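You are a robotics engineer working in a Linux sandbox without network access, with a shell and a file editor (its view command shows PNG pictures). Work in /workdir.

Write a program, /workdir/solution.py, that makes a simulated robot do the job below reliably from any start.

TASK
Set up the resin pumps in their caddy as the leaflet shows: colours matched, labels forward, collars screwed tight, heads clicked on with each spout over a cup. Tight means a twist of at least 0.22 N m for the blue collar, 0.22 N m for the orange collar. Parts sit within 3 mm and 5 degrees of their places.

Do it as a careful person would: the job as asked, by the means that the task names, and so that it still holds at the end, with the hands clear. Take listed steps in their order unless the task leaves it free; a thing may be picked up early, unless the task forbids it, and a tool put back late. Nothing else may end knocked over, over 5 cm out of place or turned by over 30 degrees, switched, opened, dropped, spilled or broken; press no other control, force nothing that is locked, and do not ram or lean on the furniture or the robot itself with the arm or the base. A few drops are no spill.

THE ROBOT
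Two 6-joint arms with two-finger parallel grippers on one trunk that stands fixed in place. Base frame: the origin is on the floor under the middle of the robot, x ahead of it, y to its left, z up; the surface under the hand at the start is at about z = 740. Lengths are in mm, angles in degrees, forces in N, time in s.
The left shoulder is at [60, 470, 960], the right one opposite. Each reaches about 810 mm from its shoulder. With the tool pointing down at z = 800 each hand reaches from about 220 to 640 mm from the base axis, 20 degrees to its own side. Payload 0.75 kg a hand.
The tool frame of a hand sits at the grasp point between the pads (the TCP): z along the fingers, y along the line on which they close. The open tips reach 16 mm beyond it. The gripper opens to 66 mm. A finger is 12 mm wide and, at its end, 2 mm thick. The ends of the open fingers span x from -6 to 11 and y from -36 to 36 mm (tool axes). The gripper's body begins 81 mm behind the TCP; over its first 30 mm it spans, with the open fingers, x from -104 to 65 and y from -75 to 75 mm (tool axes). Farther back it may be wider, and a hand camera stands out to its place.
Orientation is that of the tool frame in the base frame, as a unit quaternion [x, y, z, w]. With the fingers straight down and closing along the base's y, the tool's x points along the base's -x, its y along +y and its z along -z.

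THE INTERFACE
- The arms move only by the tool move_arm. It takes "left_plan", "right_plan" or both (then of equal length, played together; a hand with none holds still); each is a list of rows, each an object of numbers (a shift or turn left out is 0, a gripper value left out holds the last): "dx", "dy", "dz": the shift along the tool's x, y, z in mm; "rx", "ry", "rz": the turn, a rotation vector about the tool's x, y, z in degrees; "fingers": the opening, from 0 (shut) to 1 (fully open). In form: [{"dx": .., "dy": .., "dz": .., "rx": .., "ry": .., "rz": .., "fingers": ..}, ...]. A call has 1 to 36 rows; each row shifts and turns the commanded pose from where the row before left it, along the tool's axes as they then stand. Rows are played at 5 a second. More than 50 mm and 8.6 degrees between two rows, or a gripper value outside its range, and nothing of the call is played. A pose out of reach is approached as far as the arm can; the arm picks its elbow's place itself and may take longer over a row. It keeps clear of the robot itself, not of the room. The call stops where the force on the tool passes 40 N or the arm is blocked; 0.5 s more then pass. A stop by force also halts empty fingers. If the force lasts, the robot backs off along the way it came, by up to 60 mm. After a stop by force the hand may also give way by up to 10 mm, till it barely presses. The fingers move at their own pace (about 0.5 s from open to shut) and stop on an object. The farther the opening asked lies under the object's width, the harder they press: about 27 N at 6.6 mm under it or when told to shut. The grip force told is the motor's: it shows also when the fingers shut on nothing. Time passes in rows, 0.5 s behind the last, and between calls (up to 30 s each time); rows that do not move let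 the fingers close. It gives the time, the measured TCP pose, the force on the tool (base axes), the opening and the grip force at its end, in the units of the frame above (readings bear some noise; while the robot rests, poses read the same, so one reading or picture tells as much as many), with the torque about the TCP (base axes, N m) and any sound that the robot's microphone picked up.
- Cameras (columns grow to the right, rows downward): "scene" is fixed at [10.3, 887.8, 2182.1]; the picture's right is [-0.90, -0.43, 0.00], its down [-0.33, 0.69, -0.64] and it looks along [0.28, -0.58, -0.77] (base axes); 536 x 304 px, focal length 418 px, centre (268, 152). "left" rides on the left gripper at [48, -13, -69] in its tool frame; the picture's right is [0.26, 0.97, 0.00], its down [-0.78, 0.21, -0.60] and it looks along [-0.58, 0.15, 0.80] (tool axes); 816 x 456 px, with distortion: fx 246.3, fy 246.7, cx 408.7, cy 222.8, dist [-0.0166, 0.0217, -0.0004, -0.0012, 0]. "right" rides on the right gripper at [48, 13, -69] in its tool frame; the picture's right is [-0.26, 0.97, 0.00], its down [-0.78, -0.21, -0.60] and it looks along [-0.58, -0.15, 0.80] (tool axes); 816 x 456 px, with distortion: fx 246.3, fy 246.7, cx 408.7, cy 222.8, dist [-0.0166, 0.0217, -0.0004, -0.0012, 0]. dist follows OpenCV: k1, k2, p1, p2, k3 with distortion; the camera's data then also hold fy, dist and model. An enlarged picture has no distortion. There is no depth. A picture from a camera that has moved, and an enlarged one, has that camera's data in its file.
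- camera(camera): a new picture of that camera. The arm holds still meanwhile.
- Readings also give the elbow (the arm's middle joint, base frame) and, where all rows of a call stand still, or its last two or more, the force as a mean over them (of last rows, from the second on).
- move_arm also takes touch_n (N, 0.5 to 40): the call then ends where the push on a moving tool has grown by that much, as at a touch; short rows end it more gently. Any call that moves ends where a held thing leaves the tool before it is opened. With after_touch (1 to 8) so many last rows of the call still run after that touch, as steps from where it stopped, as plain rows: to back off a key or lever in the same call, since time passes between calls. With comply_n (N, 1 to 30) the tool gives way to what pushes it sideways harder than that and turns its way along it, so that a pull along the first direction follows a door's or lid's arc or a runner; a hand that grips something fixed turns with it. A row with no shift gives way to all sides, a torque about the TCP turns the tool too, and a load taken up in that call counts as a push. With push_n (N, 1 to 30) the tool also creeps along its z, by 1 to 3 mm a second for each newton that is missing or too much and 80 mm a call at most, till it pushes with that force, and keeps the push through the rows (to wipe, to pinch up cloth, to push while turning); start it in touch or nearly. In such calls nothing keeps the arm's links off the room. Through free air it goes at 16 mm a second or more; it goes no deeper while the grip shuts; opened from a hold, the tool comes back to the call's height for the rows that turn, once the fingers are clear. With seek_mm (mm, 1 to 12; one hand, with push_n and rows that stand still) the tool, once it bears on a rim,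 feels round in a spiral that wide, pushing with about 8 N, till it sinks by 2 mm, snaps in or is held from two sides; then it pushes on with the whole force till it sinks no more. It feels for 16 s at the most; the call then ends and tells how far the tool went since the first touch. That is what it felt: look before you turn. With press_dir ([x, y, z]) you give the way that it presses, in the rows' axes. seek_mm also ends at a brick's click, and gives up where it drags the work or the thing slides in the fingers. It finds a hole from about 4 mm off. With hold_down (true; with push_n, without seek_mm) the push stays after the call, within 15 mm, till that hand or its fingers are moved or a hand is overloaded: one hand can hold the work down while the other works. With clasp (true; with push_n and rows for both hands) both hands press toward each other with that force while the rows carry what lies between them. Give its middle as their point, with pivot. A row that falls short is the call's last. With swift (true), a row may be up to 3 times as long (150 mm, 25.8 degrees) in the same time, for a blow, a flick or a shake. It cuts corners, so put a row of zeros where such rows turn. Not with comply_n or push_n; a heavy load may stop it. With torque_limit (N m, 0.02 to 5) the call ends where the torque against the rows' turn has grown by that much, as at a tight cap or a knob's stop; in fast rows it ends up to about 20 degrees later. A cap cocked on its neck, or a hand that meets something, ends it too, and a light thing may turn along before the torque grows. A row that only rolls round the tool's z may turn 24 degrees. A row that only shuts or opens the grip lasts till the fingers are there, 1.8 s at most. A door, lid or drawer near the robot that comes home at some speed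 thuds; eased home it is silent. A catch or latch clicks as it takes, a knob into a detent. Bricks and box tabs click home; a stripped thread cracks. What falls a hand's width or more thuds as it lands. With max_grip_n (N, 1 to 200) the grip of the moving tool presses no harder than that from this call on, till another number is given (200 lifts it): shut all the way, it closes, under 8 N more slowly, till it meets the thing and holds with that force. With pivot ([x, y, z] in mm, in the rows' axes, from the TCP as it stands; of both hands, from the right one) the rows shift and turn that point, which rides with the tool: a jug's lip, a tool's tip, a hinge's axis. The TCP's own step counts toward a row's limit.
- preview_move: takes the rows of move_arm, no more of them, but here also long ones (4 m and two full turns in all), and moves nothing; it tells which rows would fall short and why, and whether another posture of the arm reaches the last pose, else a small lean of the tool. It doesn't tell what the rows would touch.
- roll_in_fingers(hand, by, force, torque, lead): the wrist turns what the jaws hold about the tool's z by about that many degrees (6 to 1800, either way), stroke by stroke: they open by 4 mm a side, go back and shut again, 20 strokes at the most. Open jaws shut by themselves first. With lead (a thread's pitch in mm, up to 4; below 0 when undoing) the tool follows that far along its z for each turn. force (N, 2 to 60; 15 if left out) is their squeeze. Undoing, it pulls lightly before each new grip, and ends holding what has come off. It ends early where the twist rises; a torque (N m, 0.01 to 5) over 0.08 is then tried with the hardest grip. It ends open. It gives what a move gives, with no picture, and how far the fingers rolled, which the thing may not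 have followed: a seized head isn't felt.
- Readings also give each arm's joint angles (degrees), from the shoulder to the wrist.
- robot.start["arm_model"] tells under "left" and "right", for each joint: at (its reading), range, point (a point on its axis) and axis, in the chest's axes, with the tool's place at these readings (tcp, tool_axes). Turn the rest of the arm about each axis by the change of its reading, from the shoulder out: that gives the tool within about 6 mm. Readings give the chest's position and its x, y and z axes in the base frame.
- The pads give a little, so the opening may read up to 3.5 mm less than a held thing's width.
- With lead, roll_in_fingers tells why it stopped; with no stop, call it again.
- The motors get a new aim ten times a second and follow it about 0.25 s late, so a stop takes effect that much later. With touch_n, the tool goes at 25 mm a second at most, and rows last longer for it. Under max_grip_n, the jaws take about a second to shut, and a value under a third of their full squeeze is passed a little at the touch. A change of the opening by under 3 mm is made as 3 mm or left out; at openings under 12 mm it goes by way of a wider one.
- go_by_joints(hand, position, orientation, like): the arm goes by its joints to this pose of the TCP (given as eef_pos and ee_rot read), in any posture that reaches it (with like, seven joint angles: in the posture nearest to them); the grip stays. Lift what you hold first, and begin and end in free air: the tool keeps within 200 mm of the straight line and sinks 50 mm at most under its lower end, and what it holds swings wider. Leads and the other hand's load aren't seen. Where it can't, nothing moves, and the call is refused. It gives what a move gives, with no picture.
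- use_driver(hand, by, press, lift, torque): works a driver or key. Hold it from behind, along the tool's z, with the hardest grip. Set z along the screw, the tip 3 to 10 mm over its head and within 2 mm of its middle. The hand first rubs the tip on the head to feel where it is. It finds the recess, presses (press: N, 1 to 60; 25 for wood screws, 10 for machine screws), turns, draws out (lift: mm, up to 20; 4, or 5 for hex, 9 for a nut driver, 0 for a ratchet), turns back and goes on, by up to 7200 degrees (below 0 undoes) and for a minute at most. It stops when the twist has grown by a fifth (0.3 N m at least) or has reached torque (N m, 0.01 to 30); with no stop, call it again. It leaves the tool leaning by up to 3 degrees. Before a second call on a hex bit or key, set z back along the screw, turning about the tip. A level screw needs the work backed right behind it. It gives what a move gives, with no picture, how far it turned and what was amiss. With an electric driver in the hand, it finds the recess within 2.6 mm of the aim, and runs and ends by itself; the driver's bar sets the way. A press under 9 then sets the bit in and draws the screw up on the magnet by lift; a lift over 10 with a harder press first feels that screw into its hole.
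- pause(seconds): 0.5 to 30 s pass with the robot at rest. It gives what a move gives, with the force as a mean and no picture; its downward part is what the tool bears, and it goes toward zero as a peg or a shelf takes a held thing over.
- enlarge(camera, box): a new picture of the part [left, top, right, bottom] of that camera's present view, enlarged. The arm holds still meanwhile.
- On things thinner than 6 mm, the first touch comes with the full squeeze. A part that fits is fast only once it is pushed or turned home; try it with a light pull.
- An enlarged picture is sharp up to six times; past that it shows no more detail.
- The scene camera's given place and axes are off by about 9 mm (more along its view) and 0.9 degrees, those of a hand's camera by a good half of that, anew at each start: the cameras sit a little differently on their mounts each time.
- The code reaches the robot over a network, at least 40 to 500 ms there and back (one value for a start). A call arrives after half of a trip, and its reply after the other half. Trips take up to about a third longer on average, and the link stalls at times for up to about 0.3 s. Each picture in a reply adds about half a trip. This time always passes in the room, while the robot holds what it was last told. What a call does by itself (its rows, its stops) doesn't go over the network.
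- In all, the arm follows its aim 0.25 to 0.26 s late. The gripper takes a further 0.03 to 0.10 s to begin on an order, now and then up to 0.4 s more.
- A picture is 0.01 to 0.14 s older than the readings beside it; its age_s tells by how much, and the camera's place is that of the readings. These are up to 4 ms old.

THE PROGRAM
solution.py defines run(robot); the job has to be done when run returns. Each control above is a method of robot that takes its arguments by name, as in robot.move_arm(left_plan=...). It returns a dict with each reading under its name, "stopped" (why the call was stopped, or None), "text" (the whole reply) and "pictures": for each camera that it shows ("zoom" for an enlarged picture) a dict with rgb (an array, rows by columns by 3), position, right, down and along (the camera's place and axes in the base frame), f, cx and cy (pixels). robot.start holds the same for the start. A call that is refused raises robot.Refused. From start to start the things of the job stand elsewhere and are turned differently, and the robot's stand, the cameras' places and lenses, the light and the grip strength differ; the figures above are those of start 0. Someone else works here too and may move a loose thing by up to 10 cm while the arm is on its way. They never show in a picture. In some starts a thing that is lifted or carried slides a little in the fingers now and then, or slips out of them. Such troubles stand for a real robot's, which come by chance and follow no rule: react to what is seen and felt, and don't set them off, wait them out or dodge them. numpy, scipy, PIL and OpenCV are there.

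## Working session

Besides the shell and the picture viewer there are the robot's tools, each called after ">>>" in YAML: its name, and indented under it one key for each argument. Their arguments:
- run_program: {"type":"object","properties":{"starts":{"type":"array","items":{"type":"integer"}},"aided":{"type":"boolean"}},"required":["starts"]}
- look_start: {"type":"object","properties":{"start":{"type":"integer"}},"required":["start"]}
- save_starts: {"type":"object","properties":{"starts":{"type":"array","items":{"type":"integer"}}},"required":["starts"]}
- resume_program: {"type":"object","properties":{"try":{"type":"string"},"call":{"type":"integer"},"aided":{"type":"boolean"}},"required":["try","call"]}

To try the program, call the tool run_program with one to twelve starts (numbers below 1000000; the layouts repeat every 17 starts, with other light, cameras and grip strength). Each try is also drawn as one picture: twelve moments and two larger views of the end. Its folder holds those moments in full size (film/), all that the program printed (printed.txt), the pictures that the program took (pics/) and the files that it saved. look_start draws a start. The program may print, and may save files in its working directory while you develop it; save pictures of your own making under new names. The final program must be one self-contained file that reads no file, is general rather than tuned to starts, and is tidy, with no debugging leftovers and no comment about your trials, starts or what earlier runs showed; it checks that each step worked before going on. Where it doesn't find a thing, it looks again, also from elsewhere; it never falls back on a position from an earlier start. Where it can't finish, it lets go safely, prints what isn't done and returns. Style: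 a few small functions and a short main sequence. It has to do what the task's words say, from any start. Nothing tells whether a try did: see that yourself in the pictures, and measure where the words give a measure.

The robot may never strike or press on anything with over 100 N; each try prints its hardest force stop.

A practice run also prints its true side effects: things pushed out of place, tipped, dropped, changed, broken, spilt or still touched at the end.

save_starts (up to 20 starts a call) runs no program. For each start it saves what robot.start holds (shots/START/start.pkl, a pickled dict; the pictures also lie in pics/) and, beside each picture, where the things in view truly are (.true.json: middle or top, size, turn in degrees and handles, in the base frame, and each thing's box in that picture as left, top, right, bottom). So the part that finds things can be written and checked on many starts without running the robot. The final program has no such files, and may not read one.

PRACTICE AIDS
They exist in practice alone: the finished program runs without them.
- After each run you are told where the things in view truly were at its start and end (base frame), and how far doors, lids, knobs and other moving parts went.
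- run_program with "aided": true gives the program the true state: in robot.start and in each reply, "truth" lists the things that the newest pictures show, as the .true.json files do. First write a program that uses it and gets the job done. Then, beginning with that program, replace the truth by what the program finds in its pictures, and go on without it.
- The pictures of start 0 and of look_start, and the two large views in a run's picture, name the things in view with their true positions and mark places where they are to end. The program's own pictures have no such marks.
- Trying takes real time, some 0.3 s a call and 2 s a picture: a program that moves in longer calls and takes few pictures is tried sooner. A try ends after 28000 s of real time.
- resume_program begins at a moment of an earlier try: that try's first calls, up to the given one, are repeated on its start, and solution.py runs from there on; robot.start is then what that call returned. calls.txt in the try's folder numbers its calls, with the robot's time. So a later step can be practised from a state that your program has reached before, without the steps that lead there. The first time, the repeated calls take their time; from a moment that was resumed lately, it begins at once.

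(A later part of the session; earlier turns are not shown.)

```bash
cd /workdir && ls && wc -l src/*.py dev/* && cat build.sh && cat src/a_geometry.py src/b_world.py src/c_arm.py
```

```text
__pycache__
build.sh
dev
pics
runs
shots
solution.py
src
start0
v
     238 src/a_geometry.py
     106 src/b_world.py
     197 src/c_arm.py
     268 src/d_vision.py
     188 src/e_find.py
     123 src/f_plan.py
     150 src/g_look.py
     220 src/h_grip.py
     206 src/i_hands.py
      37 src/j_steps.py
      21 src/z_main.py
      84 dev/base.py
   28508 dev/cad.pkl
      56 dev/cal.py
     109 dev/eng0.py
      94 dev/hook.py
      29 dev/kinfit.py
       6 dev/lay.py
      13 dev/ld.py
       4 dev/lg
      14 dev/m_fric.py
      12 dev/m_survey.py
      13 dev/mont.py
      32 dev/off.py
      42 dev/s1.py
      24 dev/t1.py
       9 dev/t2.py
      34 dev/t3.py
      20 dev/t4.py
      12 dev/t5.py
      20 dev/t6.py
      33 dev/t7.py
      47 dev/t8.py
      15 dev/t9.py
       2 dev/tips.pkl
      22 dev/u1.py
       8 dev/u2.py
      14 dev/u3.py
      23 dev/u4.py
      25 dev/u5.py
   31078 total
#!/bin/bash
# ./build.sh            final program;  ./build.sh dev [main.py]  with hooks
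cd /workdir
if [ -z "$1" ]; then cat src/*.py > solution.py
elif [ -n "$2" ]; then cat src/*.py $2 dev/hook.py > solution.py
else cat src/*.py dev/hook.py > solution.py; fi
python3 -m py_compile solution.py && wc -l solution.py
"""Sets up two resin pumps in their caddy: bottles, pumps, collars, heads and cups.

The hand cameras fit solid models to their pictures. One Kalman filter holds the
poses of all things together with the errors of both arms. Grips and paths are
chosen by reach and clearance, and every step is looked at before the next begins.
Lengths are in mm, angles in degrees, forces in N.
"""
import contextlib
import functools
import itertools

import cv2
import numpy as np
from numpy.linalg import inv, norm
from scipy.spatial import ConvexHull, cKDTree
from scipy.spatial.transform import Rotation

TABLE = 740.0
STAND_FRONT, STAND_TOP = 180.0, 835.0
WORK_AREA = ((180, -640), (760, 520))
COLOURS = ("blue", "orange")
UP = np.array([0.0, 0.0, 1.0])


class Trouble(Exception):
    """A step did not go as it should."""


# ---------------------------------------------------------------- rigid motions

def shift(x=0.0, y=0.0, z=0.0):
    """A translation; arrays give a stack of them."""
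    offset = np.stack(np.broadcast_arrays(x, y, z), -1)
    T = np.zeros(offset.shape[:-1] + (4, 4)) + np.eye(4)
    T[..., :3, 3] = offset
    return T


def turn(axis, angle):
    """A rotation about "x", "y" or "z"; an array gives a stack of them."""
    i, j = {"x": (1, 2), "y": (2, 0), "z": (0, 1)}[axis]
    angle = np.radians(angle)
    T = np.zeros(np.shape(angle) + (4, 4)) + np.eye(4)
    T[..., i, i] = T[..., j, j] = np.cos(angle)
    T[..., j, i], T[..., i, j] = np.sin(angle), -np.sin(angle)
    return T


def twist(v):
    """The motion with shift v[:3] and rotation vector v[3:]."""
    T = shift(*v[:3])
    T[:3, :3] = cv2.Rodrigues(np.radians(np.array(v[3:], float)))[0]
    return T


def untwist(T):
    return np.r_[T[:3, 3], Rotation.from_matrix(T[:3, :3]).as_rotvec(degrees=True)]


def adjoint(T):
    """Takes a small twist from the axes of T to the axes in which T is given."""
    A = np.zeros((6, 6))
    A[:3, :3] = A[3:, 3:] = T[:3, :3]
    A[:3, 3:] = np.radians(np.cross(T[:3, 3], T[:3, :3].T).T)
    return A


def carry(T, points):
    """The points moved by T, or by each of a stack."""
    return np.atleast_2d(points) @ np.swapaxes(T[..., :3, :3], -1, -2) + T[..., None, :3, 3]


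def unit(v):
    return v / (norm(v, axis=-1, keepdims=True) + 1e-12)


def angle_between(a, b):
    return np.degrees(np.arccos(np.clip((unit(a) * unit(b)).sum(-1), -1, 1)))


def aligning(a, b):
    """The least rotation that takes direction a to direction b."""
    return twist(np.r_[0, 0, 0, unit(np.cross(a, b) + 1e-12) * angle_between(a, b)])


def blend(A, B, share):
    """The pose that lies this share of the straight way from A to B."""
    return A @ twist(untwist(inv(A) @ B) * share)


def combos(*values):
    """All combinations of the values, as one array for each argument."""
    return np.array(list(itertools.product(*values)), float).T


def yaw_of(T):
    return np.degrees(np.arctan2(T[1, 0], T[0, 0]))


def wrap(angle):
    return (angle + 180) % 360 - 180


# ---------------------------------------------------------------- solid models

def ball_around(points):
    centre = (points.min(0) + points.max(0)) / 2
    return centre, norm(points - centre, axis=1).max()


class Piece:
    """A convex solid of one colour."""

    def __init__(self, corners, colour):
        self.corners, self.colour = np.array(corners, float), colour
        hull = ConvexHull(self.corners)
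        self.planes = np.unique(hull.equations.round(4), axis=0)
        self.faces = self.corners[hull.simplices]
        self.centre, self.radius = ball_around(self.corners)

    def skin(self, gap):
        """Points on the surface, about this far apart."""
        points = []
        for face in self.faces:
            a, b, c = np.roll(face, -norm(face[[1, 2, 0]] - face[[2, 0, 1]], axis=1).argmin(), 0)
            along = np.linspace(0, 1, int(2 * max(norm(b - a), norm(c - a)) / gap) + 2)
            across = np.linspace(0, 1, int(2 * norm(c - b) / gap) + 2)
            points.append(a + along[:, None, None] * (b - a + across[:, None] * (c - b)))
        points = np.vstack([self.corners] + [p.reshape(-1, 3) for p in points])
        return points[np.unique(np.round(points / gap), axis=0, return_index=True)[1]]


def box(xs, ys, zs, colour, bevel=0.0):
    corners = combos(xs, ys, zs).T
    if not bevel:
        return Piece(corners, colour)
    outward = np.sign(corners - corners.mean(0))[:, None]
    rounding = unit(combos((0, 1), (0, 1), (0, 1)).T[1:]) - 1
    return Piece((corners[:, None] + outward * bevel * rounding).reshape(-1, 3), colour)


def lathe(profile, colour, at=np.eye(4), sides=32):
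    """A body of revolution about z through the (radius, height) pairs."""
    rings = turn("z", np.arange(sides) * 360 / sides)
    corners = carry(rings, [(1.003 * r, 0, z) for r, z in profile]).reshape(-1, 3)
    return Piece(carry(at, corners), colour)


def hole(radius, z, at=np.eye(4)):
    return lathe([(radius, z - 0.02), (radius, z + 0.02)], "hole", at)


def rod(start, end, radius, colour, round_end=False):
    way = np.subtract(end, start)
    dome = [(0.87 * radius, norm(way) + 0.5 * radius), (0.5 * radius, norm(way) + 0.87 * radius)]
    profile = [(radius, 0), (radius, norm(way))] + (dome if round_end else [])
    return lathe(profile, colour, shift(*start) @ aligning(UP, way), 20)


POCKET = {"blue": (-55, 28), "orange": (55, 28)}
RING = {"blue": (-55, -34), "orange": (55, -34)}
RACK_HOLE = {"blue": (40, 75, 132), "orange": (-40, 75, 132)}
FINGER = [(16, (-2.3, 7.7), (-0.06, 1.58)), (-22, (-16, 15.3), (3.75, 18.4)),
          (-45, (-26, 28), (5, 28)), (-73, (-20, 20), (5, 30))]
CADDY_FLOOR, POCKET_RIM, BOTTLE_HEIGHT, STEM_TOP = 16, 40, 128, 35.8


def caddy_pieces():
    pieces = [box((-110, 110), (-75, 75), (0, CADDY_FLOOR), "dark", 2)]
    span, height = np.array([-33.5, 33.5]), (CADDY_FLOOR, POCKET_RIM)
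    for colour in COLOURS:
        x, y = POCKET[colour]
        for wall in (np.array([-33.5, -28.75]), np.array([28.75, 33.5])):
            pieces += [box(x + wall, y + span, height, colour), box(x + span, y + wall, height, colour)]
        at = shift(*RING[colour])
        pieces += [lathe([(21, CADDY_FLOOR), (21, 24)], "white", at), hole(16.4, 24, at)]
    return pieces


def board_pieces():
    return [box((-100, 100), (-110, 110), (0, 8), "wood")]


def rack_pieces(*hanging):
    """The pump rack, with the tops of the pumps of these colours."""
    pieces = board_pieces() + [box((-75, 75), (55, 95), (114, 132), "wood")]
    pieces += [Piece(piece.corners + RACK_HOLE[colour], colour) for colour in hanging for piece in pump_pieces(colour)[:3]]
    pieces += [box(xs, (55, 95), (8, 114), "wood") for xs in ((-75, -65), (65, 75))]
    for x in (-15, 60):
        pieces += [lathe([(4, 8), (4, 30)], "wood", shift(x, -54), 12),
                   box((x - 8, x + 8), (-17, -11), (8, 32), "wood")]
    return pieces


def leaflet_pieces():
    return [Piece([(x, y + back, z) for x in (-210, 210) for y, z in ((-96.5, 0), (45, 263))
                   for back in (0, 3)], "paper")]


def bottle_pieces():
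    return [box((-28, 28), (-28, 28), (0, 108.5), "cream", 4.4),
            lathe([(13.7, 108.5), (13.7, 125.5), (13.2, BOTTLE_HEIGHT)], "cream"),
            hole(10.4, BOTTLE_HEIGHT)]


def pump_pieces(colour):
    return [lathe([(13, 0), (13, 1.6)], colour), lathe([(7, 1.6), (7, 15)], colour),
            lathe([(4, 15), (4, 35.3), (3.5, STEM_TOP)], colour),
            lathe([(9, -16), (9, 0)], "tube"), lathe([(3, -120), (3, -16)], "tube", sides=16)]


def collar_pieces(colour):
    return [lathe([(17.85, 0), (17.85, 16.4), (17, 17.5)], colour), hole(7.6, 17.5), hole(14.5, 0)]


def head_pieces(colour):
    return [lathe([(8.5, 0), (8.5, 12.5)], colour), hole(5.1, 0),
            lathe([(8.5, 12.5), (13, 15.4), (13, 21.5), (11.8, 25)], colour),
            rod((8, 0, 20.2), (58.2, 0, 18), 3.5, colour, round_end=True),
            rod((58.2, 0, 18), (62.4, 0, 7.8), 3.5, colour)]


def cup_pieces():
    return [lathe([(13.8, 0), (19, 42.3)], "yellow")]


def hand_pieces(side, opening):
    """Fingers, rail, motor, wrist, camera and housing of the hand on this side of the robot."""
    housing = [(x, y, z) for y in (-23, 23) for x, z in ((-100, -102), (-114, -126), (-74, -153), (-56, -122))]
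    pieces = [box((-22, 26), (-75, 75), (-99, -73), "robot"), box((-60, 24), (-25, 25), (-142, -99), "robot"),
              lathe([(36, -230), (36, -142)], "robot", sides=8), Piece(housing, "robot"),
              box((40, 65), (-13 * side - 12, -13 * side + 12), (-92, -70), "robot")]
    for sign in (-1, 1):
        sections = [[(x, sign * (y + opening / 2), z) for x in xs for y in ys] for z, xs, ys in FINGER]
        pieces += [Piece(sections[0] + sections[1], "finger"), Piece(sum(sections[1:], []), "robot")]
    return pieces


# ---------------------------------------------------------------- what is known of the world

class World:
    """The robot, the things, and the covariance of all that is estimated."""

    def begin(self, robot):
        self.robot, self.frames, self.things, self.arms = robot, [], [], []
        self.covariance = np.zeros((0, 0))

    def enrol(self, frame, spread):
        """Adds the frame's unknowns to the filter and gives their place in it."""
        count = len(self.covariance)
        self.frames.append(frame)
        self.covariance = np.pad(self.covariance, (0, len(spread)))
        block = slice(count, count + len(spread))
        self.covariance[block, block] = np.diag(np.square(spread))
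        return block

    def fuse(self, residual, noise):
        """An iterated Kalman update; residual() gives the misfit and its Jacobian."""
        P, done = self.covariance, np.zeros(len(self.covariance))
        for _ in range(3):
            misfit, H = residual()
            gain = np.linalg.solve(H @ P @ H.T + noise, H @ P).T
            step = gain @ (H @ done - misfit) - done
            for frame in self.frames:
                frame.nudge(step[frame.block])
            done += step
        P = P - gain @ H @ P
        self.covariance = (P + P.T) / 2

    def all(self, *kinds):
        return [thing for thing in self.things if thing.kind in kinds]

    def one(self, kind, colour=None):
        return next(thing for thing in self.all(kind) if thing.colour == colour)

    def solids(self, *without):
        """Everything with a known place that can hide or be hit."""
        things = self.things + [arm.hand for arm in self.arms]
        return [thing for thing in things if thing.known and thing not in without]


world = World()


class Frame:
    """A pose that is estimated relative to a parent, or to the robot's base."""

    def __init__(self, parent, local, spread):
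        self.parent, self.local = parent, local
        self.block = world.enrol(self, spread)

    def pose(self):
        return self.parent.pose() @ self.local if self.parent else self.local

    def jacobian(self):
        """How the pose moves, in base axes, with each unknown of the filter."""
        J = self.parent.jacobian() if self.parent else np.zeros((6, len(world.covariance)))
        J[:, self.block] = adjoint(self.pose())
        return J

    def nudge(self, step):
        self.local = self.local @ twist(step)

    def loosen(self, spread):
        """The frame may have moved by so much along and about its own axes."""
        world.covariance[self.block, self.block] += np.diag(np.square(spread))


def spread(mm, degrees):
    return np.repeat([mm, degrees], 3).astype(float)


class Thing(Frame):
    """A body made of convex pieces."""

    def __init__(self, kind, pieces, colour=None):
        super().__init__(None, np.eye(4), np.zeros(6))
        self.kind, self.colour, self.known = kind, colour, False
        self.labels = np.zeros((4, 3))  # of a bottle: how often each face showed blue, orange or blank
        self.shape(pieces)

    def shape(self, pieces):
        self.pieces, self.corners = pieces, np.vstack([piece.corners for piece in pieces])
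        self.centre, self.radius = ball_around(self.corners)
        self.cloud = np.vstack([piece.skin(3 + self.radius / 50) for piece in pieces])

    def __str__(self):
        return f"{self.colour} {self.kind}" if self.colour else self.kind

    def middle(self):
        return carry(self.pose(), self.centre)[0]

    def marks(self, count, margin=0.0):
        """Some points on the thing, in the base frame, or this much farther out."""
        points = self.cloud[::len(self.cloud) // count + 1]
        return carry(self.pose(), points + margin * unit(points - self.centre))

    def put(self, T, doubt, parent=None):
        """Takes the thing to be at T and to go with parent, whatever was believed before."""
        self.parent, self.local, self.known = parent, inv(parent.pose()) @ T if parent else T, True
        world.covariance[self.block, :] = world.covariance[:, self.block] = 0
        self.loosen(doubt)


# ---------------------------------------------------------------- the arms

UPPER_ARM, FOREARM, HAND = (59.55, 300.0), 300.0, 199.7
JOINT_LIMITS = np.array([[-120, -100, 6, -171, -101, -171], [120, 66, 174, 171, 122, 171]])
JOINT_PLAY = np.array([0.25, 0.65, 0.3, 0.15, 0.18, 0.33])
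FULL_OPENING = 66.0
FLANGE = turn("y", 90)


class Arm:
    """One arm, with the errors of its joint readings as unknowns of the filter.

    Each joint has a fixed offset and one that wanders with the posture, and
    shoulder, elbow and wrist sag under the weight that they hold out.
    """
    OFFSET, WANDER, SAG = [0.8, 1.0, 1.2, 2.5, 2.5, 2.5], [0.08, 0.12, 0.12, 0.2, 0.2, 0.2], [0.5] * 3

    def __init__(self, name, side):
        self.name, self.side = name, side
        self.shoulder = np.array([60.0, 470 * side, 960])
        self.block = world.enrol(self, self.OFFSET + self.WANDER + self.SAG)
        self.errors = np.zeros(15)
        right, along = np.array([0.2555 * side, 0.9668, 0]), unit(np.array([-0.5763, 0.1523 * side, 0.8029]))
        right = unit(right - along * (along @ right))
        self.mount = shift(47.7, -12.6 * side, -68.9)
        self.mount[:3, :3] = np.c_[right, np.cross(along, right), along]
        self.camera = Frame(self, self.mount, spread(4.5, 0.5))
        self.hand = Thing("hand", hand_pieces(side, FULL_OPENING))
        self.hand.put(np.eye(4), np.zeros(6))
        self.hand.parent, self.opening = self, FULL_OPENING
        self.held = self.width = self.readings = self.aim = self.grey = None
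        self.note(world.robot.start)

    def links(self, q):
        """The frames of the six joints and of the tool, at angles q or a stack of them."""
        q = np.moveaxis(q, -1, 0)
        waist = shift(*self.shoulder) @ turn("z", q[0])
        shoulder = waist @ turn("y", q[1])
        elbow = shoulder @ shift(UPPER_ARM[0], 0, UPPER_ARM[1]) @ turn("y", q[2] - 90)
        roll = elbow @ shift(FOREARM) @ turn("x", q[3])
        bend = roll @ turn("y", q[4])
        spin = bend @ turn("x", q[5])
        return waist, shoulder, elbow, roll, bend, spin, spin @ shift(HAND) @ FLANGE

    def forward(self, q):
        return self.links(q)[-1]

    def inverse(self, T, bend):
        """The joint angles for tool poses T with the wrist bent to that side (1 or -1)."""
        x, y, z = np.moveaxis(T[..., :3, 3] - HAND * T[..., :3, 2] - self.shoulder, -1, 0)
        upper, span = np.hypot(*UPPER_ARM), np.sqrt(x * x + y * y + z * z)
        with np.errstate(invalid="ignore"):
            lift = np.arccos((upper ** 2 + span ** 2 - FOREARM ** 2) / (2 * upper * span))
            fold = np.arccos((span ** 2 - upper ** 2 - FOREARM ** 2) / (2 * upper * FOREARM))
        rise = np.arctan2(z, np.hypot(x, y)) + lift
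        waist, pitch = np.degrees(np.arctan2(y, x)), np.degrees(fold - rise)
        shoulder = np.degrees(np.arctan2(*UPPER_ARM[::-1]) - rise)
        M = turn("y", -pitch) @ turn("z", -waist) @ T @ FLANGE.T
        wrist = [np.arctan2(bend * M[..., 1, 0], -bend * M[..., 2, 0]), bend * np.arccos(M[..., 0, 0].clip(-1, 1)),
                 np.arctan2(bend * M[..., 0, 1], bend * M[..., 0, 2])]
        return np.stack([waist, shoulder, pitch + 90 - shoulder, *np.degrees(wrist)], -1)

    def error_map(self, q):
        """How the unknowns make up the error of each joint reading."""
        links = self.links(q)
        lever = [(links[-1][:3, 3] - links[j][:3, 3]) @ np.cross(links[j][:3, 1], UP) for j in (1, 2, 4)]
        sag = np.zeros((6, 3))
        sag[(1, 2, 4), (0, 1, 2)] = np.divide(lever, (600, 400, HAND))
        return np.c_[np.eye(6), np.eye(6), sag]

    def joints(self):
        """The true joint angles, as far as they are known."""
        return self.readings + self.to_joints @ self.errors

    def pose(self):
        if self.true_pose is None:
            self.true_pose = self.forward(self.joints()) @ self.leftover
        return self.true_pose

    def jacobian(self):
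        J = np.zeros((6, len(world.covariance)))
        screws = [adjoint(T)[:, axis] for T, axis in zip(self.links(self.joints()), (5, 4, 4, 3, 4, 3))]
        J[:, self.block] = np.transpose(screws) @ self.to_joints
        return J

    def nudge(self, step):
        self.errors, self.true_pose = self.errors + step, None

    def note(self, reply):
        """Takes in the readings of a reply."""
        angles = np.delete(reply[self.name + "_joint angles"], 2) * np.array([-self.side, 1, 1] + [-self.side, 1, -self.side])
        if self.readings is not None:
            self.let_wander(norm(angles - self.readings))
        self.readings, self.to_joints = angles, self.error_map(angles)
        self.force = np.array(reply[self.name + "_force"])
        if abs(reply[self.name + "_gripper_width"] - self.opening) > 0.3:
            self.opening = reply[self.name + "_gripper_width"]
            self.hand.shape(hand_pieces(self.side, self.opening))
        T = shift(*reply[self.name + "_eef_pos"])
        T[:3, :3] = Rotation.from_quat(reply[self.name + "_ee_rot"]).as_matrix()
        self.note_pose(T)

    def note_pose(self, T):
        self.leftover, self.true_pose = inv(self.forward(self.readings)) @ T, None

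    def let_wander(self, travel):
        keep, P = np.exp(-travel / 90), world.covariance
        rows = np.arange(6, 12) + self.block.start
        P[rows, :] *= keep
        P[:, rows] *= keep
        P[rows, rows] += (1 - keep ** 2) * np.square(self.WANDER)
        self.errors[6:12] *= keep

    def other(self):
        return next(arm for arm in world.arms if arm is not self)


def command(name, **arguments):
    """Calls a control of the robot and takes in its readings."""
    try:
        reply = getattr(world.robot, name)(**arguments)
    except world.robot.Refused as refusal:
        raise Trouble(f"{name} was refused: {refusal}") from None
    for arm in world.arms:
        arm.note(reply)
    return reply


def rows_through(poses, mm, degrees):
    """Rows for move_arm that lead along the poses in steps no longer than given."""
    steps = np.array([untwist(inv(A) @ B) for A, B in zip(poses, poses[1:])])
    time = np.r_[0, np.cumsum(np.maximum(norm(steps[:, :3], axis=1) / mm, norm(steps[:, 3:], axis=1) / degrees) + 1e-6)]
    marks = np.interp(np.linspace(0, time[-1], int(time[-1]) + 2), time, np.arange(len(poses)))
    stops = [poses[k] @ twist(steps[k] * (mark - k)) for mark in marks for k in [min(int(mark), len(steps) - 1)]]
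    return [dict(zip(("dx", "dy", "dz", "rx", "ry", "rz"), untwist(inv(A) @ B).tolist()))
            for A, B in zip(stops, stops[1:])]


def follow(arm, path, mm=35, degrees=8, opening=None, **options):
    """Moves through these joint angles, leading each joint by its play; gives why it stopped."""
    start = arm.joints()
    lead = np.zeros(6) if arm.aim is None else np.clip(arm.aim - arm.readings, -JOINT_PLAY, JOINT_PLAY)
    aims, reached = [arm.readings + lead], start
    for q in path:
        moves = np.abs(q - reached) > 0.1
        lead, reached = np.where(moves, np.sign(q - reached) * JOINT_PLAY, lead), np.where(moves, q, reached)
        aims.append(reached - start + arm.readings + lead - (arm.error_map(q) - arm.to_joints) @ arm.errors)
    rows = rows_through(arm.forward(np.array(aims)), mm, degrees)
    if opening is not None:
        rows[0]["fingers"] = float(np.clip(opening / FULL_OPENING, 0, 1))
    for first in range(0, len(rows), 36):
        stopped = command("move_arm", **{arm.name + "_plan": rows[first:first + 36]}, **options)["stopped"]
        if stopped:
            break
    arm.aim = None if stopped else aims[-1]
    return stopped


def straight_path(arm, start, goal):
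    """The joint angles that take the tool straight from joint angles start to pose goal."""
    T = arm.forward(start)
    way = untwist(inv(T) @ goal)
    count = int(norm(way[:3]) / 5 + norm(way[3:]) / 3) + 1
    path = arm.inverse(np.array([T @ twist(way * (k + 1) / count) for k in range(count)]), np.sign(start[4]))
    smooth = np.abs(np.diff(np.vstack([start, path]), axis=0)).max() < 30
    if not (smooth and np.all((path > JOINT_LIMITS[0] - 3) & (path < JOINT_LIMITS[1] + 3))):
        raise Trouble(f"the {arm.name} arm cannot go straight there")
    return path


def slide(arm, goal, mm=15, **options):
    """Moves the tool straight to a pose; gives why it stopped on the way, if it did."""
    return follow(arm, straight_path(arm, arm.joints(), goal @ inv(arm.leftover)), mm, 6, **options)


def settle(arm, goal, tolerance, point=(0, 0, 0), tries=6, blocked=np.inf):
    """Corrects the pose till this point of the tool is where goal puts it; gives the distance that is left."""
    for done in range(tries + 1):
        miss = norm(carry(arm.pose(), point) - carry(goal, point))
        there = miss < tolerance and norm(untwist(inv(goal) @ arm.pose())[3:]) < max(tolerance, 1.5)
        if there or done == tries or done > 1 and miss > blocked:
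            return miss
        if slide(arm, goal, 10):
            raise Trouble(f"the {arm.name} hand ran into something")


def relax(arm):
    """Gives way to whatever the hand pushes against."""
    command("move_arm", **{arm.name + "_plan": [{}] * 6}, comply_n=1)
    arm.aim = None


def set_fingers(arm, opening, **options):
    rows = [{"fingers": float(np.clip(opening / FULL_OPENING, 0, 1))}, {}]
    command("move_arm", **{arm.name + "_plan": rows}, **options)
```

```bash
cd /workdir && cat src/d_vision.py src/e_find.py
```

```text
# ---------------------------------------------------------------- pictures

# Weights on the logarithms of red, green and blue that grow towards the inside of each colour.
EDGE_WEIGHTS = {"blue": (-1, 0, 1), "orange": (1.6, -1.6, 0), "yellow": (-0.5, 1.5, -1), "wood": (1, 0, -1),
                "white": (0.25, 0.25, 0.25), "dark": (-0.25, -0.25, -0.25), "hole": (-0.25, -0.25, -0.25),
                "finger": (-0.25, -0.25, -0.25)}
GOOD_FIT = 0.55


def ramp(value, low, high):
    return np.clip((value - low) / (high - low), 0, 1)


class Picture:
    """A pinhole picture from a hand camera, kept as logarithms less those of the table's grey."""

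    def __init__(self, arm, logs, f, centre, turned=np.eye(4)):
        self.arm, self.logs, self.f, self.centre, self.turned = arm, logs, f, np.array(centre), turned
        self.size = np.array(logs.shape[1::-1])

    def pose(self):
        return self.arm.camera.pose() @ self.turned

    def eye(self):
        return self.pose()[:3, 3]

    def pixels(self, points):
        local = carry(inv(self.pose()), points)
        return local[:, :2] / np.maximum(local[:, 2:], 5) * self.f + self.centre

    def rays(self, pixels):
        return unit(np.c_[(pixels - self.centre) / self.f, np.ones(len(pixels))]) @ self.pose()[:3, :3].T

    def holds(self, pixels):
        return np.all((pixels > 3) & (pixels < self.size - 4), axis=-1)

    def grid(self, step=1):
        return np.stack(np.meshgrid(*(np.arange(0, n, step) + 0.5 for n in self.size)), -1)

    def sample(self, pixels):
        x, y = np.moveaxis(pixels - 0.5, -1, 0).astype(np.float32)
        return cv2.remap(self.logs, x, y, cv2.INTER_LINEAR, borderMode=cv2.BORDER_REPLICATE)

    def towards(self, spot, pitch, size):
        """A small picture aimed at a spot, with this many mm a pixel there, and where it is valid."""
        local = carry(inv(self.pose()), spot)[0]
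        view = Picture(self.arm, np.zeros((size, size)), norm(local) / pitch, (size / 2, size / 2), aligning(UP, local))
        pixels = self.pixels(self.eye() + 100 * view.rays(view.grid(0.5).reshape(-1, 2) - 0.25))
        pixels = pixels.reshape(2 * size, 2 * size, 2)
        view.logs = cv2.resize(self.sample(pixels), (size, size), interpolation=cv2.INTER_AREA)
        return view, self.holds(pixels[::2, ::2])


def share(logs, colour):
    """How surely pixels show this colour, from 0 to 1."""
    red, yellow, light = logs[..., 0] - logs[..., 1], logs[..., 1] - logs[..., 2], logs.mean(-1)
    dull = ramp(np.abs(red) + np.abs(yellow), 0.42, 0.3)
    if colour == "blue":
        return ramp(-red - yellow, 0.25, 0.45)
    if colour == "orange":
        return ramp(red, 0.43, 0.6)
    if colour == "yellow":
        return ramp(yellow - 2 * red, 0.3, 0.55)
    if colour == "wood":
        return ramp(red + yellow, 0.33, 0.48) * ramp(red, 0.6, 0.45) * ramp(red, 0.08, 0.16)
    if colour == "dark":
        return dull * ramp(light, -0.45, -0.75)
    if colour == "cream":
        return dull * ramp(yellow, 0.03, 0.09) * ramp(light, -1.3, -0.9)
    return dull * ramp(light, -0.5, -0.2)


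def logarithms(rgb):
    return np.log(cv2.GaussianBlur(rgb.astype(np.float32), (0, 0), 0.8) + 10)


def table_grey(picture):
    """The commonest dull and light colour over the work area."""
    pixels = picture.grid(4)
    spots = on_level(picture.eye(), picture.rays(pixels.reshape(-1, 2)), TABLE)
    logs = cv2.blur(picture.sample(pixels), (3, 3)).reshape(-1, 3)[in_work_area(spots)]
    logs = logs[(np.ptp(logs, axis=1) < 0.33) & (logs.mean(1) > np.percentile(logs.mean(1), 90) - 0.6)]
    tints = np.diff(logs)
    tree = cKDTree(tints)
    commonest = tints[tree.query_ball_point(tints, 0.025, return_length=True).argmax()]
    return np.median(logs[tree.query_ball_point(commonest, 0.04)], axis=0)


def on_level(origin, rays, height):
    return origin + rays * (height - origin[2]) / np.minimum(rays[:, 2:], -1e-3)


def in_work_area(points):
    return np.all((points[..., :2] > WORK_AREA[0]) & (points[..., :2] < WORK_AREA[1]), axis=-1)


def photograph(arm, points):
    """An enlarged picture from this hand's camera that takes in these points, as far as it can."""
    view = world.robot.start["pictures"][arm.name]
    whole = Picture(arm, view["rgb"], view["f"], (view["cx"], view["cy"]))
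    pixels = whole.pixels(points).clip(0, whole.size)
    zoom = np.clip(((np.ptp(pixels, axis=0) + 16) / whole.size).max(), 1 / 6, 1)
    corner = ((pixels.min(0) + pixels.max(0) - zoom * whole.size) / 2).clip(0, (1 - zoom) * whole.size)
    frame = np.r_[corner, corner + zoom * whole.size].round().astype(int).tolist()
    data = world.robot.enlarge(camera=arm.name, box=frame)["pictures"]["zoom"]
    place = shift(*data["position"])
    place[:3, :3] = Rotation.from_matrix(np.c_[data["right"], data["down"], data["along"]]).as_matrix()
    arm.note_pose(place @ inv(arm.mount))
    picture = Picture(arm, logarithms(data["rgb"]), data["f"], (data["cx"], data["cy"]))
    if arm.grey is None:
        arm.grey = table_grey(picture)
    picture.logs -= arm.grey
    return picture


def cast(origin, rays, bodies):
    """For each ray: how far it is to the first piece of the (thing, pose) pairs, and that piece's colour."""
    depth, colour = np.full(len(rays), np.inf), np.full(len(rays), "", "U6")
    for thing, T in bodies:
        start, ways = carry(inv(T), origin)[0], rays @ T[:3, :3]
        near = np.flatnonzero(passes(start, ways, thing))
        for piece in thing.pieces if len(near) else ():
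            chosen = near[passes(start, ways[near], piece)]
            slope = ways[chosen] @ piece.planes[:, :3].T + 1e-12
            meet = -(piece.planes[:, :3] @ start + piece.planes[:, 3]) / slope
            enter, leave = np.where(slope < 0, meet, 0).max(1), np.where(slope > 0, meet, np.inf).min(1)
            hit = (enter < leave) & (enter > 0) & (enter < depth[chosen])
            depth[chosen[hit]], colour[chosen[hit]] = enter[hit], piece.colour
    return depth, colour


def passes(start, ways, body):
    """Which rays go through the ball around a thing or piece."""
    offset = body.centre - start
    return np.maximum(ways @ offset, 0) ** 2 > offset @ offset - body.radius ** 2


def posed(things):
    return [(thing, thing.pose()) for thing in things]


# ---------------------------------------------------------------- fitting a model to edges

def outline(picture, thing, T):
    """Samples along the outline of each piece: points of the thing, pixels, normals and colours."""
    hulls = []
    for piece in thing.pieces:
        pixels = picture.pixels(carry(T, piece.corners))
        ring = cv2.convexHull(pixels.astype(np.float32), returnPoints=False)[:, 0]
        edges = pixels[np.roll(ring, -1)] - pixels[ring]
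        if piece.colour != "robot":
            hulls.append((piece, ring, edges, np.r_[0, np.cumsum(norm(edges, axis=1) + 1e-9)]))
    step = max(3, sum(hull[3][-1] for hull in hulls) / 700)
    points, normals, colours = [], [], []
    for piece, ring, edges, way in hulls:
        index, part = np.divmod(np.interp(np.arange(step / 2, way[-1], step), way, np.arange(len(way))), 1)
        index, part = index.astype(int), part[:, None]
        points.append(piece.corners[ring[index]] * (1 - part) + piece.corners[np.roll(ring, -1)[index]] * part)
        normals.append(unit(edges[index, ::-1] * (1, -1)))
        colours += [piece.colour] * len(index)
    points = np.vstack(points)
    return points, picture.pixels(carry(T, points)), np.vstack(normals), np.array(colours)


def visible_outline(picture, thing, T, others):
    """The samples that show as an edge, the colours beyond them, and their share of all such samples."""
    points, pixels, normals, colours = outline(picture, thing, T)
    eye, distance = picture.eye(), norm(carry(T, points) - picture.eye(), axis=1)
    inward, outward = picture.rays(pixels - 1.2 * normals), picture.rays(pixels + 2.5 * normals)
    (inner, inside), (outer, beyond) = cast(eye, inward, [(thing, T)]), cast(eye, outward, [(thing, T)])
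    edge = (inside == colours) & (beyond != colours) & (beyond != "robot") & (outer > distance - 1.5)
    shown = edge & picture.holds(pixels)
    for offset in (-5, 0, 5):
        chosen = np.flatnonzero(shown)
        depth, colour = cast(eye, picture.rays(pixels[chosen] + offset * normals[chosen]), others)
        alike = (colour == colours[chosen]) & (depth < outer[chosen]) & (offset > 0)
        shown[chosen[alike | (depth < np.minimum(distance, inner)[chosen] - 2)]] = False
    return points[shown], pixels[shown], normals[shown], colours[shown], beyond[shown], shown.sum() / max(edge.sum(), 1)


def nearest_edges(picture, pixels, normals, colours, beyond, reach):
    """Along each normal: how far off the best edge of the right kind lies, and how strong it is."""
    offsets = np.arange(-reach - 2, reach + 2.1, 0.5)
    profile = picture.sample(pixels[:, None] + offsets[:, None] * normals[:, None])
    offsets, drop = offsets[3:-3], profile[:, :-6] - profile[:, 6:]
    inner, outer = (np.array([EDGE_WEIGHTS.get(c, (0, 0, 0)) for c in names]) for names in (colours, beyond))
    score = np.einsum("ntc,nc->nt", drop, inner)
    holes, plain = colours == "hole", ~inner.any(1)
    score[holes] = np.maximum(score, -np.einsum("ntc,nc->nt", drop, outer))[holes]
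    score[plain] = (np.abs(drop.mean(2)) + 2 * np.abs(drop[..., 0] - drop[..., 2]))[plain]
    best = (score * np.exp(-0.5 * (offsets / reach) ** 2)).argmax(1)
    slope = norm(np.exp(profile[:, :-6]) - np.exp(profile[:, 6:]), axis=2) + 1e-9
    slope *= np.abs(offsets - offsets[best, None]) <= 1.6
    weight = np.maximum(slope - 0.6 * slope.max(1, keepdims=True), 0)
    return weight @ offsets / weight.sum(1), score[np.arange(len(best)), best]


def edge_slopes(picture, T, points, normals):
    """How far each sample moves along its normal with a twist of the thing."""
    relative = inv(picture.pose()) @ T
    local = carry(relative, points)
    by_shift = np.c_[normals, -(normals * local[:, :2]).sum(1) / local[:, 2]] * picture.f / local[:, 2:]
    by_shift = by_shift @ relative[:3, :3]
    return np.c_[by_shift, np.radians(np.cross(points, by_shift))]


class Fit:
    """A thing's pose as the edges of one picture give it, starting from a guess with that covariance."""

    def __init__(self, picture, thing, guess, covariance):
        self.picture, self.thing, self.T, self.quality, self.seen = picture, thing, guess, 0.0, 0.0
        others, prior = posed(world.solids(thing)), inv(covariance + np.diag(spread(0.01, 0.01)))
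        depth = max(carry(inv(picture.pose()) @ guess, thing.centre)[0, 2], 30)
        blur, reach = max(0.7, 0.25 * picture.f / depth), None
        for _ in range(8):
            points, pixels, normals, *colours, self.seen = visible_outline(picture, thing, self.T, others)
            if len(points) < 20:
                self.quality = self.seen = 0.0
                return
            if reach is None:
                J = edge_slopes(picture, self.T, points, normals)
                reach = np.clip(2.5 * np.sqrt(((J @ covariance) * J).sum(1).mean()), 4 * blur, 36)
            offset, strength = nearest_edges(picture, pixels, normals, *colours, reach)
            edges, trust = pixels + offset[:, None] * normals, ramp(strength, 0.03, 0.15)
            for step in range(4):
                misfit = ((picture.pixels(carry(self.T, points)) - edges) * normals).sum(1)
                J, scale = edge_slopes(picture, self.T, points, normals), max(blur, reach / (1.5 + step))
                weight = trust / (1 + (misfit / scale) ** 2) ** 2 * min(1, 40 / len(points)) / scale ** 2
                pull = (J.T * weight) @ misfit + prior @ untwist(inv(guess) @ self.T)
                change = -np.linalg.solve((J.T * weight) @ J + prior, pull)
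                self.T = self.T @ twist(change)
            misfit = misfit + J @ change
            if reach <= 3 * blur:
                break
            reach = max(3 * blur, reach * 0.62)
        self.quality = np.mean(trust / (1 + (misfit / (1.5 * blur)) ** 4))
        Q, self.slopes = np.linalg.qr(J * np.sqrt(weight)[:, None])
        self.misfit, self.relative = Q.T @ (misfit * np.sqrt(weight)), inv(picture.pose()) @ self.T
        self.noise = np.eye(6) + self.slopes @ np.diag(spread(0.15, 0.1) ** 2) @ self.slopes.T

    def residual(self):
        change = untwist(inv(self.picture.pose() @ self.relative) @ self.thing.pose())
        return self.misfit + self.slopes @ change, self.slopes @ relative_jacobian(self.picture, self.thing)

    def surprise(self):
        """How badly the fit agrees with what is believed: about 6 if it does."""
        misfit, H = self.residual()
        return misfit @ np.linalg.solve(H @ world.covariance @ H.T + self.noise, misfit)


def relative_jacobian(picture, thing):
    return adjoint(inv(thing.pose())) @ (thing.jacobian() - picture.arm.camera.jacobian())


def fit_expected(picture, thing, slack=1.0):
    H = relative_jacobian(picture, thing)
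    return Fit(picture, thing, thing.pose(), H @ world.covariance @ H.T + np.diag(spread(slack, slack) ** 2))


def track(picture, thing):
    """Refines what is believed by a thing that shows where it is expected; tells whether it does."""
    fit = fit_expected(picture, thing, 0.5)
    if fit.quality < GOOD_FIT or fit.seen < 0.2 or fit.surprise() > 40:
        return False
    world.fuse(fit.residual, fit.noise)
    return True


# ---------------------------------------------------------------- finding things

# For each kind: the turn about its z after which it looks the same (0 if round),
# and the ways in which it may lie, as turns about its y and x.
SYMMETRY = {"caddy": 360, "rack": 360, "board": 180,
            "bottle": 90, "pump": 0, "collar": 0, "head": 360, "cup": 0}
LIES = {"bottle": [(0, 0), (90, 0), (62, 0)], "cup": [(0, 0), (83, 0), (180, 0)], "pump": [(95, 0)],
        "collar": [(0, 0), (22, 0), (180, 0), (90, 0)], "head": [(9, 0), (0, 180), (0, 95), (0, -95)]}
FLAT = np.array([25, 25, 0.3, 0.05, 0.05, 10])


def shows(thing):
    """The colours by which a thing is recognised, the most telling first."""
    colours = [piece.colour for piece in thing.pieces if piece.colour not in ("hole", "tube")]
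    return sorted(set(colours), key=lambda colour: (colour in ("dark", "white"), colours.index(colour)))


def evidence(picture, valid, thing, distance, step=1):
    """For each pixel and colour of the thing: 1 for it, -1 against it, 0 if other things tell."""
    pixels = picture.grid(step)
    logs, others = picture.sample(pixels), posed(world.solids(thing))
    depth, colour = (a.reshape(pixels.shape[:2]) for a in cast(picture.eye(), picture.rays(pixels.reshape(-1, 2)), others))
    blind = ~valid | (depth < distance) | np.isin(colour, ("paper", "finger", "robot"))
    coloured = sum(share(logs, other) for other in ("blue", "orange", "yellow")) > 0.4
    layers = []
    for wanted in shows(thing):
        taken = np.isin(colour, (wanted, "cream") if wanted in (*COLOURS, "wood") else wanted)
        hidden = blind | coloured & (wanted in ("cream", "wood"))
        mute = cv2.dilate(np.uint8(taken), np.ones((5, 5))) | cv2.dilate(np.uint8(hidden), np.ones((3, 3)))
        layers.append((2 * share(logs, wanted) - 1) * (mute == 0))
    return np.float32(np.dstack(layers))


def likely_spots(picture, thing, near=None):
    """Places on the table where the thing's colour shows and nothing known explains it."""
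    pixels, eye = picture.grid(4), picture.eye()
    level = TABLE + min(thing.centre[2], 40)
    spots = on_level(eye, picture.rays(pixels.reshape(-1, 2)), level).reshape(*pixels.shape[:2], 3)
    distance = norm(spots - eye, axis=2)
    wanted = in_work_area(spots) & (distance < 800)
    if near is not None:
        wanted &= norm(spots - near, axis=2) < 110 + thing.radius
    votes = evidence(picture, wanted, thing, distance - 60, 4)[..., 0]
    chosen = cv2.medianBlur(votes, 3) > 0.2
    spots, areas, found = spots[chosen], (4 * distance[chosen] / picture.f) ** 2, []
    while len(found) < 6 and areas.sum() > 0:
        trials = spots[areas > 0][::np.count_nonzero(areas) // 150 + 1]
        weights = areas * (norm(trials[:, None] - spots, axis=2) < thing.radius)
        weights = weights[weights.sum(1).argmax()]
        if weights.sum() < min(0.1 * thing.radius ** 2, 300):
            break
        found.append(weights @ spots / weights.sum())
        areas = areas * (norm(spots - found[-1], axis=1) > 0.9 * thing.radius)
    return found


def stencil(view, thing, T):
    """The thing's colours in this view with a rim of opposite sign, cut to size, and the cut's corner."""
    colours, canvas = shows(thing), np.zeros(view.size[::-1], np.uint8)
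    ends = np.cumsum([len(piece.corners) for piece in thing.pieces])
    pixels = np.split(np.int32(16 * (view.pixels(carry(T, thing.corners)) - 0.5).clip(-500, 500)), ends[:-1])
    eye = carry(inv(T), view.eye())[0]
    for piece, corners in zip(thing.pieces, pixels):
        if piece.colour in colours:
            cv2.fillConvexPoly(canvas, cv2.convexHull(corners), colours.index(piece.colour) + 1, shift=4)
        elif piece.colour == "hole" and thing.kind != "head" and (eye[2] - piece.centre[2]) * (piece.centre[2] - 1) > 0:
            cv2.fillConvexPoly(canvas, cv2.convexHull(corners), 9, shift=4)
    x, y, width, height = cv2.boundingRect(cv2.dilate(canvas, np.ones((7, 7))))
    canvas, layers = canvas[y:y + height, x:x + width], []
    for index in range(len(colours)):
        inside = np.uint8(canvas == index + 1)
        rim = cv2.dilate(inside, np.ones((7, 7))) * (canvas != index + 1) * (canvas != 9)
        layers.append(inside / max(inside.sum(), 1) * 0.6 - rim / max(rim.sum(), 1) * 0.4)
    return np.float32(np.dstack(layers)) / len(colours), (x, y)


def lies(thing):
    """The thing turned every way in which it may lie about its most telling part, and that part's height."""
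    telling = np.vstack([piece.corners for piece in thing.pieces if piece.colour == shows(thing)[0]])
    for number, (pitch, roll) in enumerate(LIES.get(thing.kind, [(0, 0)])):
        R = turn("y", pitch) @ turn("x", roll) @ shift(*-ball_around(telling)[0])
        period = 360 if pitch % 180 else SYMMETRY[thing.kind]
        for yaw in range(0, period or 1, 30 if thing.kind == "collar" else 10):
            yield number, turn("z", yaw) @ R, TABLE + 4 * (thing.kind in LIES) - carry(R, thing.corners)[:, 2].min()


def guesses(picture, thing, spot):
    """For each way of lying, the poses near a spot that match the colours best: (score, pose)."""
    view, valid = picture.towards(spot, thing.radius / 26, 104)
    eye = view.eye()
    votes, found = evidence(view, valid, thing, norm(spot - eye) - min(thing.radius, 30)), []
    for number, R, height in lies(thing):
        middle = on_level(eye, unit(spot - eye)[None], height)
        kernel, corner = stencil(view, thing, shift(*middle[0]) @ R)
        _, score, _, place = cv2.minMaxLoc(cv2.matchTemplate(votes, kernel, cv2.TM_CCORR))
        middle = on_level(eye, view.rays(view.centre + [np.subtract(place, corner)]), height)
        found.append((score, number, shift(*middle[0]) @ R))
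    best = []
    for score, number, T in sorted(found, key=lambda guess: -guess[0]):
        rivals = [other for _, kind, other in best if kind == number]
        if len(rivals) < 2 and all(abs(wrap(yaw_of(T @ inv(other)))) > 35 for other in rivals):
            best.append((score, number, T))
    return [(score, T) for score, _, T in best]


def match(picture, thing, T):
    """How well the colours agree with this pose, from -1 to 1, and how much of it they can tell."""
    middle = carry(T, thing.centre)[0]
    view, valid = picture.towards(middle, thing.radius / 36, 96)
    votes = evidence(view, valid, thing, norm(middle - view.eye()) - min(thing.radius, 30))
    kernel, (x, y) = stencil(view, thing, T)
    votes = votes[y:y + kernel.shape[0], x:x + kernel.shape[1]]
    told = (np.abs(kernel) * (votes != 0)).sum()
    return (kernel * votes).sum() / (told + 0.05), told


def discover(picture, thing, near=None):
    """The best fit of the thing anywhere in the picture, or near a point; None if none is convincing."""
    found = [guess for spot in likely_spots(picture, thing, near) for guess in guesses(picture, thing, spot)]
    found.sort(key=lambda guess: -guess[0])
    size = thing.radius / 12
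    doubt = np.diag(spread(2 + size, 7 if thing.kind in LIES else 3) ** 2)
    best, most = None, 0.6
    for score, T in found[:6]:
        if score > max(0.25, found[0][0] - 0.25):
            fit = Fit(picture, thing, Fit(picture, thing, T, doubt).T, doubt / 2)
            agreement, told = match(picture, thing, fit.T)
            fit.merit = fit.quality * np.sqrt(max(agreement, 0)) * min(1, 0.3 + fit.seen, 0.3 + told)
            if fit.merit > most and fit.quality > GOOD_FIT and plausible(thing, fit.T):
                best, most = fit, fit.merit
    return best


def plausible(thing, T):
    """Whether a thing at T would rest on the table or something low, as far as heights are known."""
    return abs(carry(T, thing.corners)[:, 2].min() - TABLE - 5) < 30


def likeness(thing, T, wanted):
    """Of the poses that look the same as T, the one turned most like wanted."""
    relative, period = inv(T) @ wanted, SYMMETRY[thing.kind]
    angle = np.degrees(np.arctan2(relative[1, 0] - relative[0, 1], relative[0, 0] + relative[1, 1]))
    return T @ turn("z", period * round(angle / period) if period else angle)


def adopt(fit):
    """Believes a discovered fit: as a refinement if it agrees with what was believed, else afresh."""
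    picture, thing = fit.picture, fit.thing
    if thing.known:
        again = Fit(picture, thing, likeness(thing, fit.T, thing.pose()), np.diag(spread(1, 1) ** 2))
        if again.quality > GOOD_FIT and again.surprise() < 40:
            return world.fuse(again.residual, again.noise)
    if thing.kind in LIES:
        thing.put(fit.T, spread(15, 15))
    else:
        thing.put(shift(*fit.T[:2, 3], TABLE) @ turn("z", yaw_of(fit.T)), FLAT)
    thing.labels[:] = 0
    world.fuse(fit.residual, fit.noise)


def busyness(picture):
    """Where a picture shows edges that no known thing explains: from -0.5 to 0.5, and 0 where it cannot tell."""
    steps = sum(np.abs(cv2.Sobel(picture.logs, -1, *order)).max(2) for order in ((1, 0), (0, 1)))
    pixels = picture.grid(4)
    hit = cast(picture.eye(), picture.rays(pixels.reshape(-1, 2)), posed(world.solids()))[1] != ""
    hit = cv2.dilate(np.uint8(hit).reshape(pixels.shape[:2]), np.ones((3, 3)))
    return np.pad(((ramp(steps, 0.08, 0.3) - 0.5) * (1 - cv2.resize(hit, tuple(picture.size))))[1:-1, 1:-1], 1)


def place_leaflet(leaflet, picture):
    """Stands the leaflet where its face shows print, its border an edge and its surroundings neither."""
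    across, up = combos(np.linspace(-16, 16, 33) / 14, np.linspace(-12, 12, 25) / 10)
    corner, top, side = leaflet.corners[[0, 2, 4]]
    points = corner + np.outer(across + 1, side - corner) / 2 + np.outer(up + 1, top - corner) / 2
    out = np.maximum(np.abs(across), np.abs(up)).round(2)
    weights = np.select([out > 1, out == 1], [-1.2, 2.0], 0.3)
    busy, draw = busyness(picture), np.random.default_rng(0)
    trials = draw.uniform((650, -300, -125), (980, 200, -55), (3000, 3))
    for blur in (6, 4, 2.5, 1.5, 0.8):
        places = carry(shift(*trials.T[:2], TABLE) @ turn("z", trials[:, 2]), points).reshape(-1, 3)
        x, y = picture.pixels(places).clip(0, picture.size - 1).astype(int).T
        score = cv2.GaussianBlur(busy, (0, 0), blur)[y, x].reshape(len(trials), -1) @ weights
        best = trials[np.argsort(-score)[:60]]
        trials = np.repeat(best, 20, 0) + draw.normal(size=(1200, 3)) * (2, 2, 0.5) * blur
    if score.max() > 60:
        leaflet.put(shift(*best[0, :2], TABLE) @ turn("z", best[0, 2]), np.zeros(6))
```

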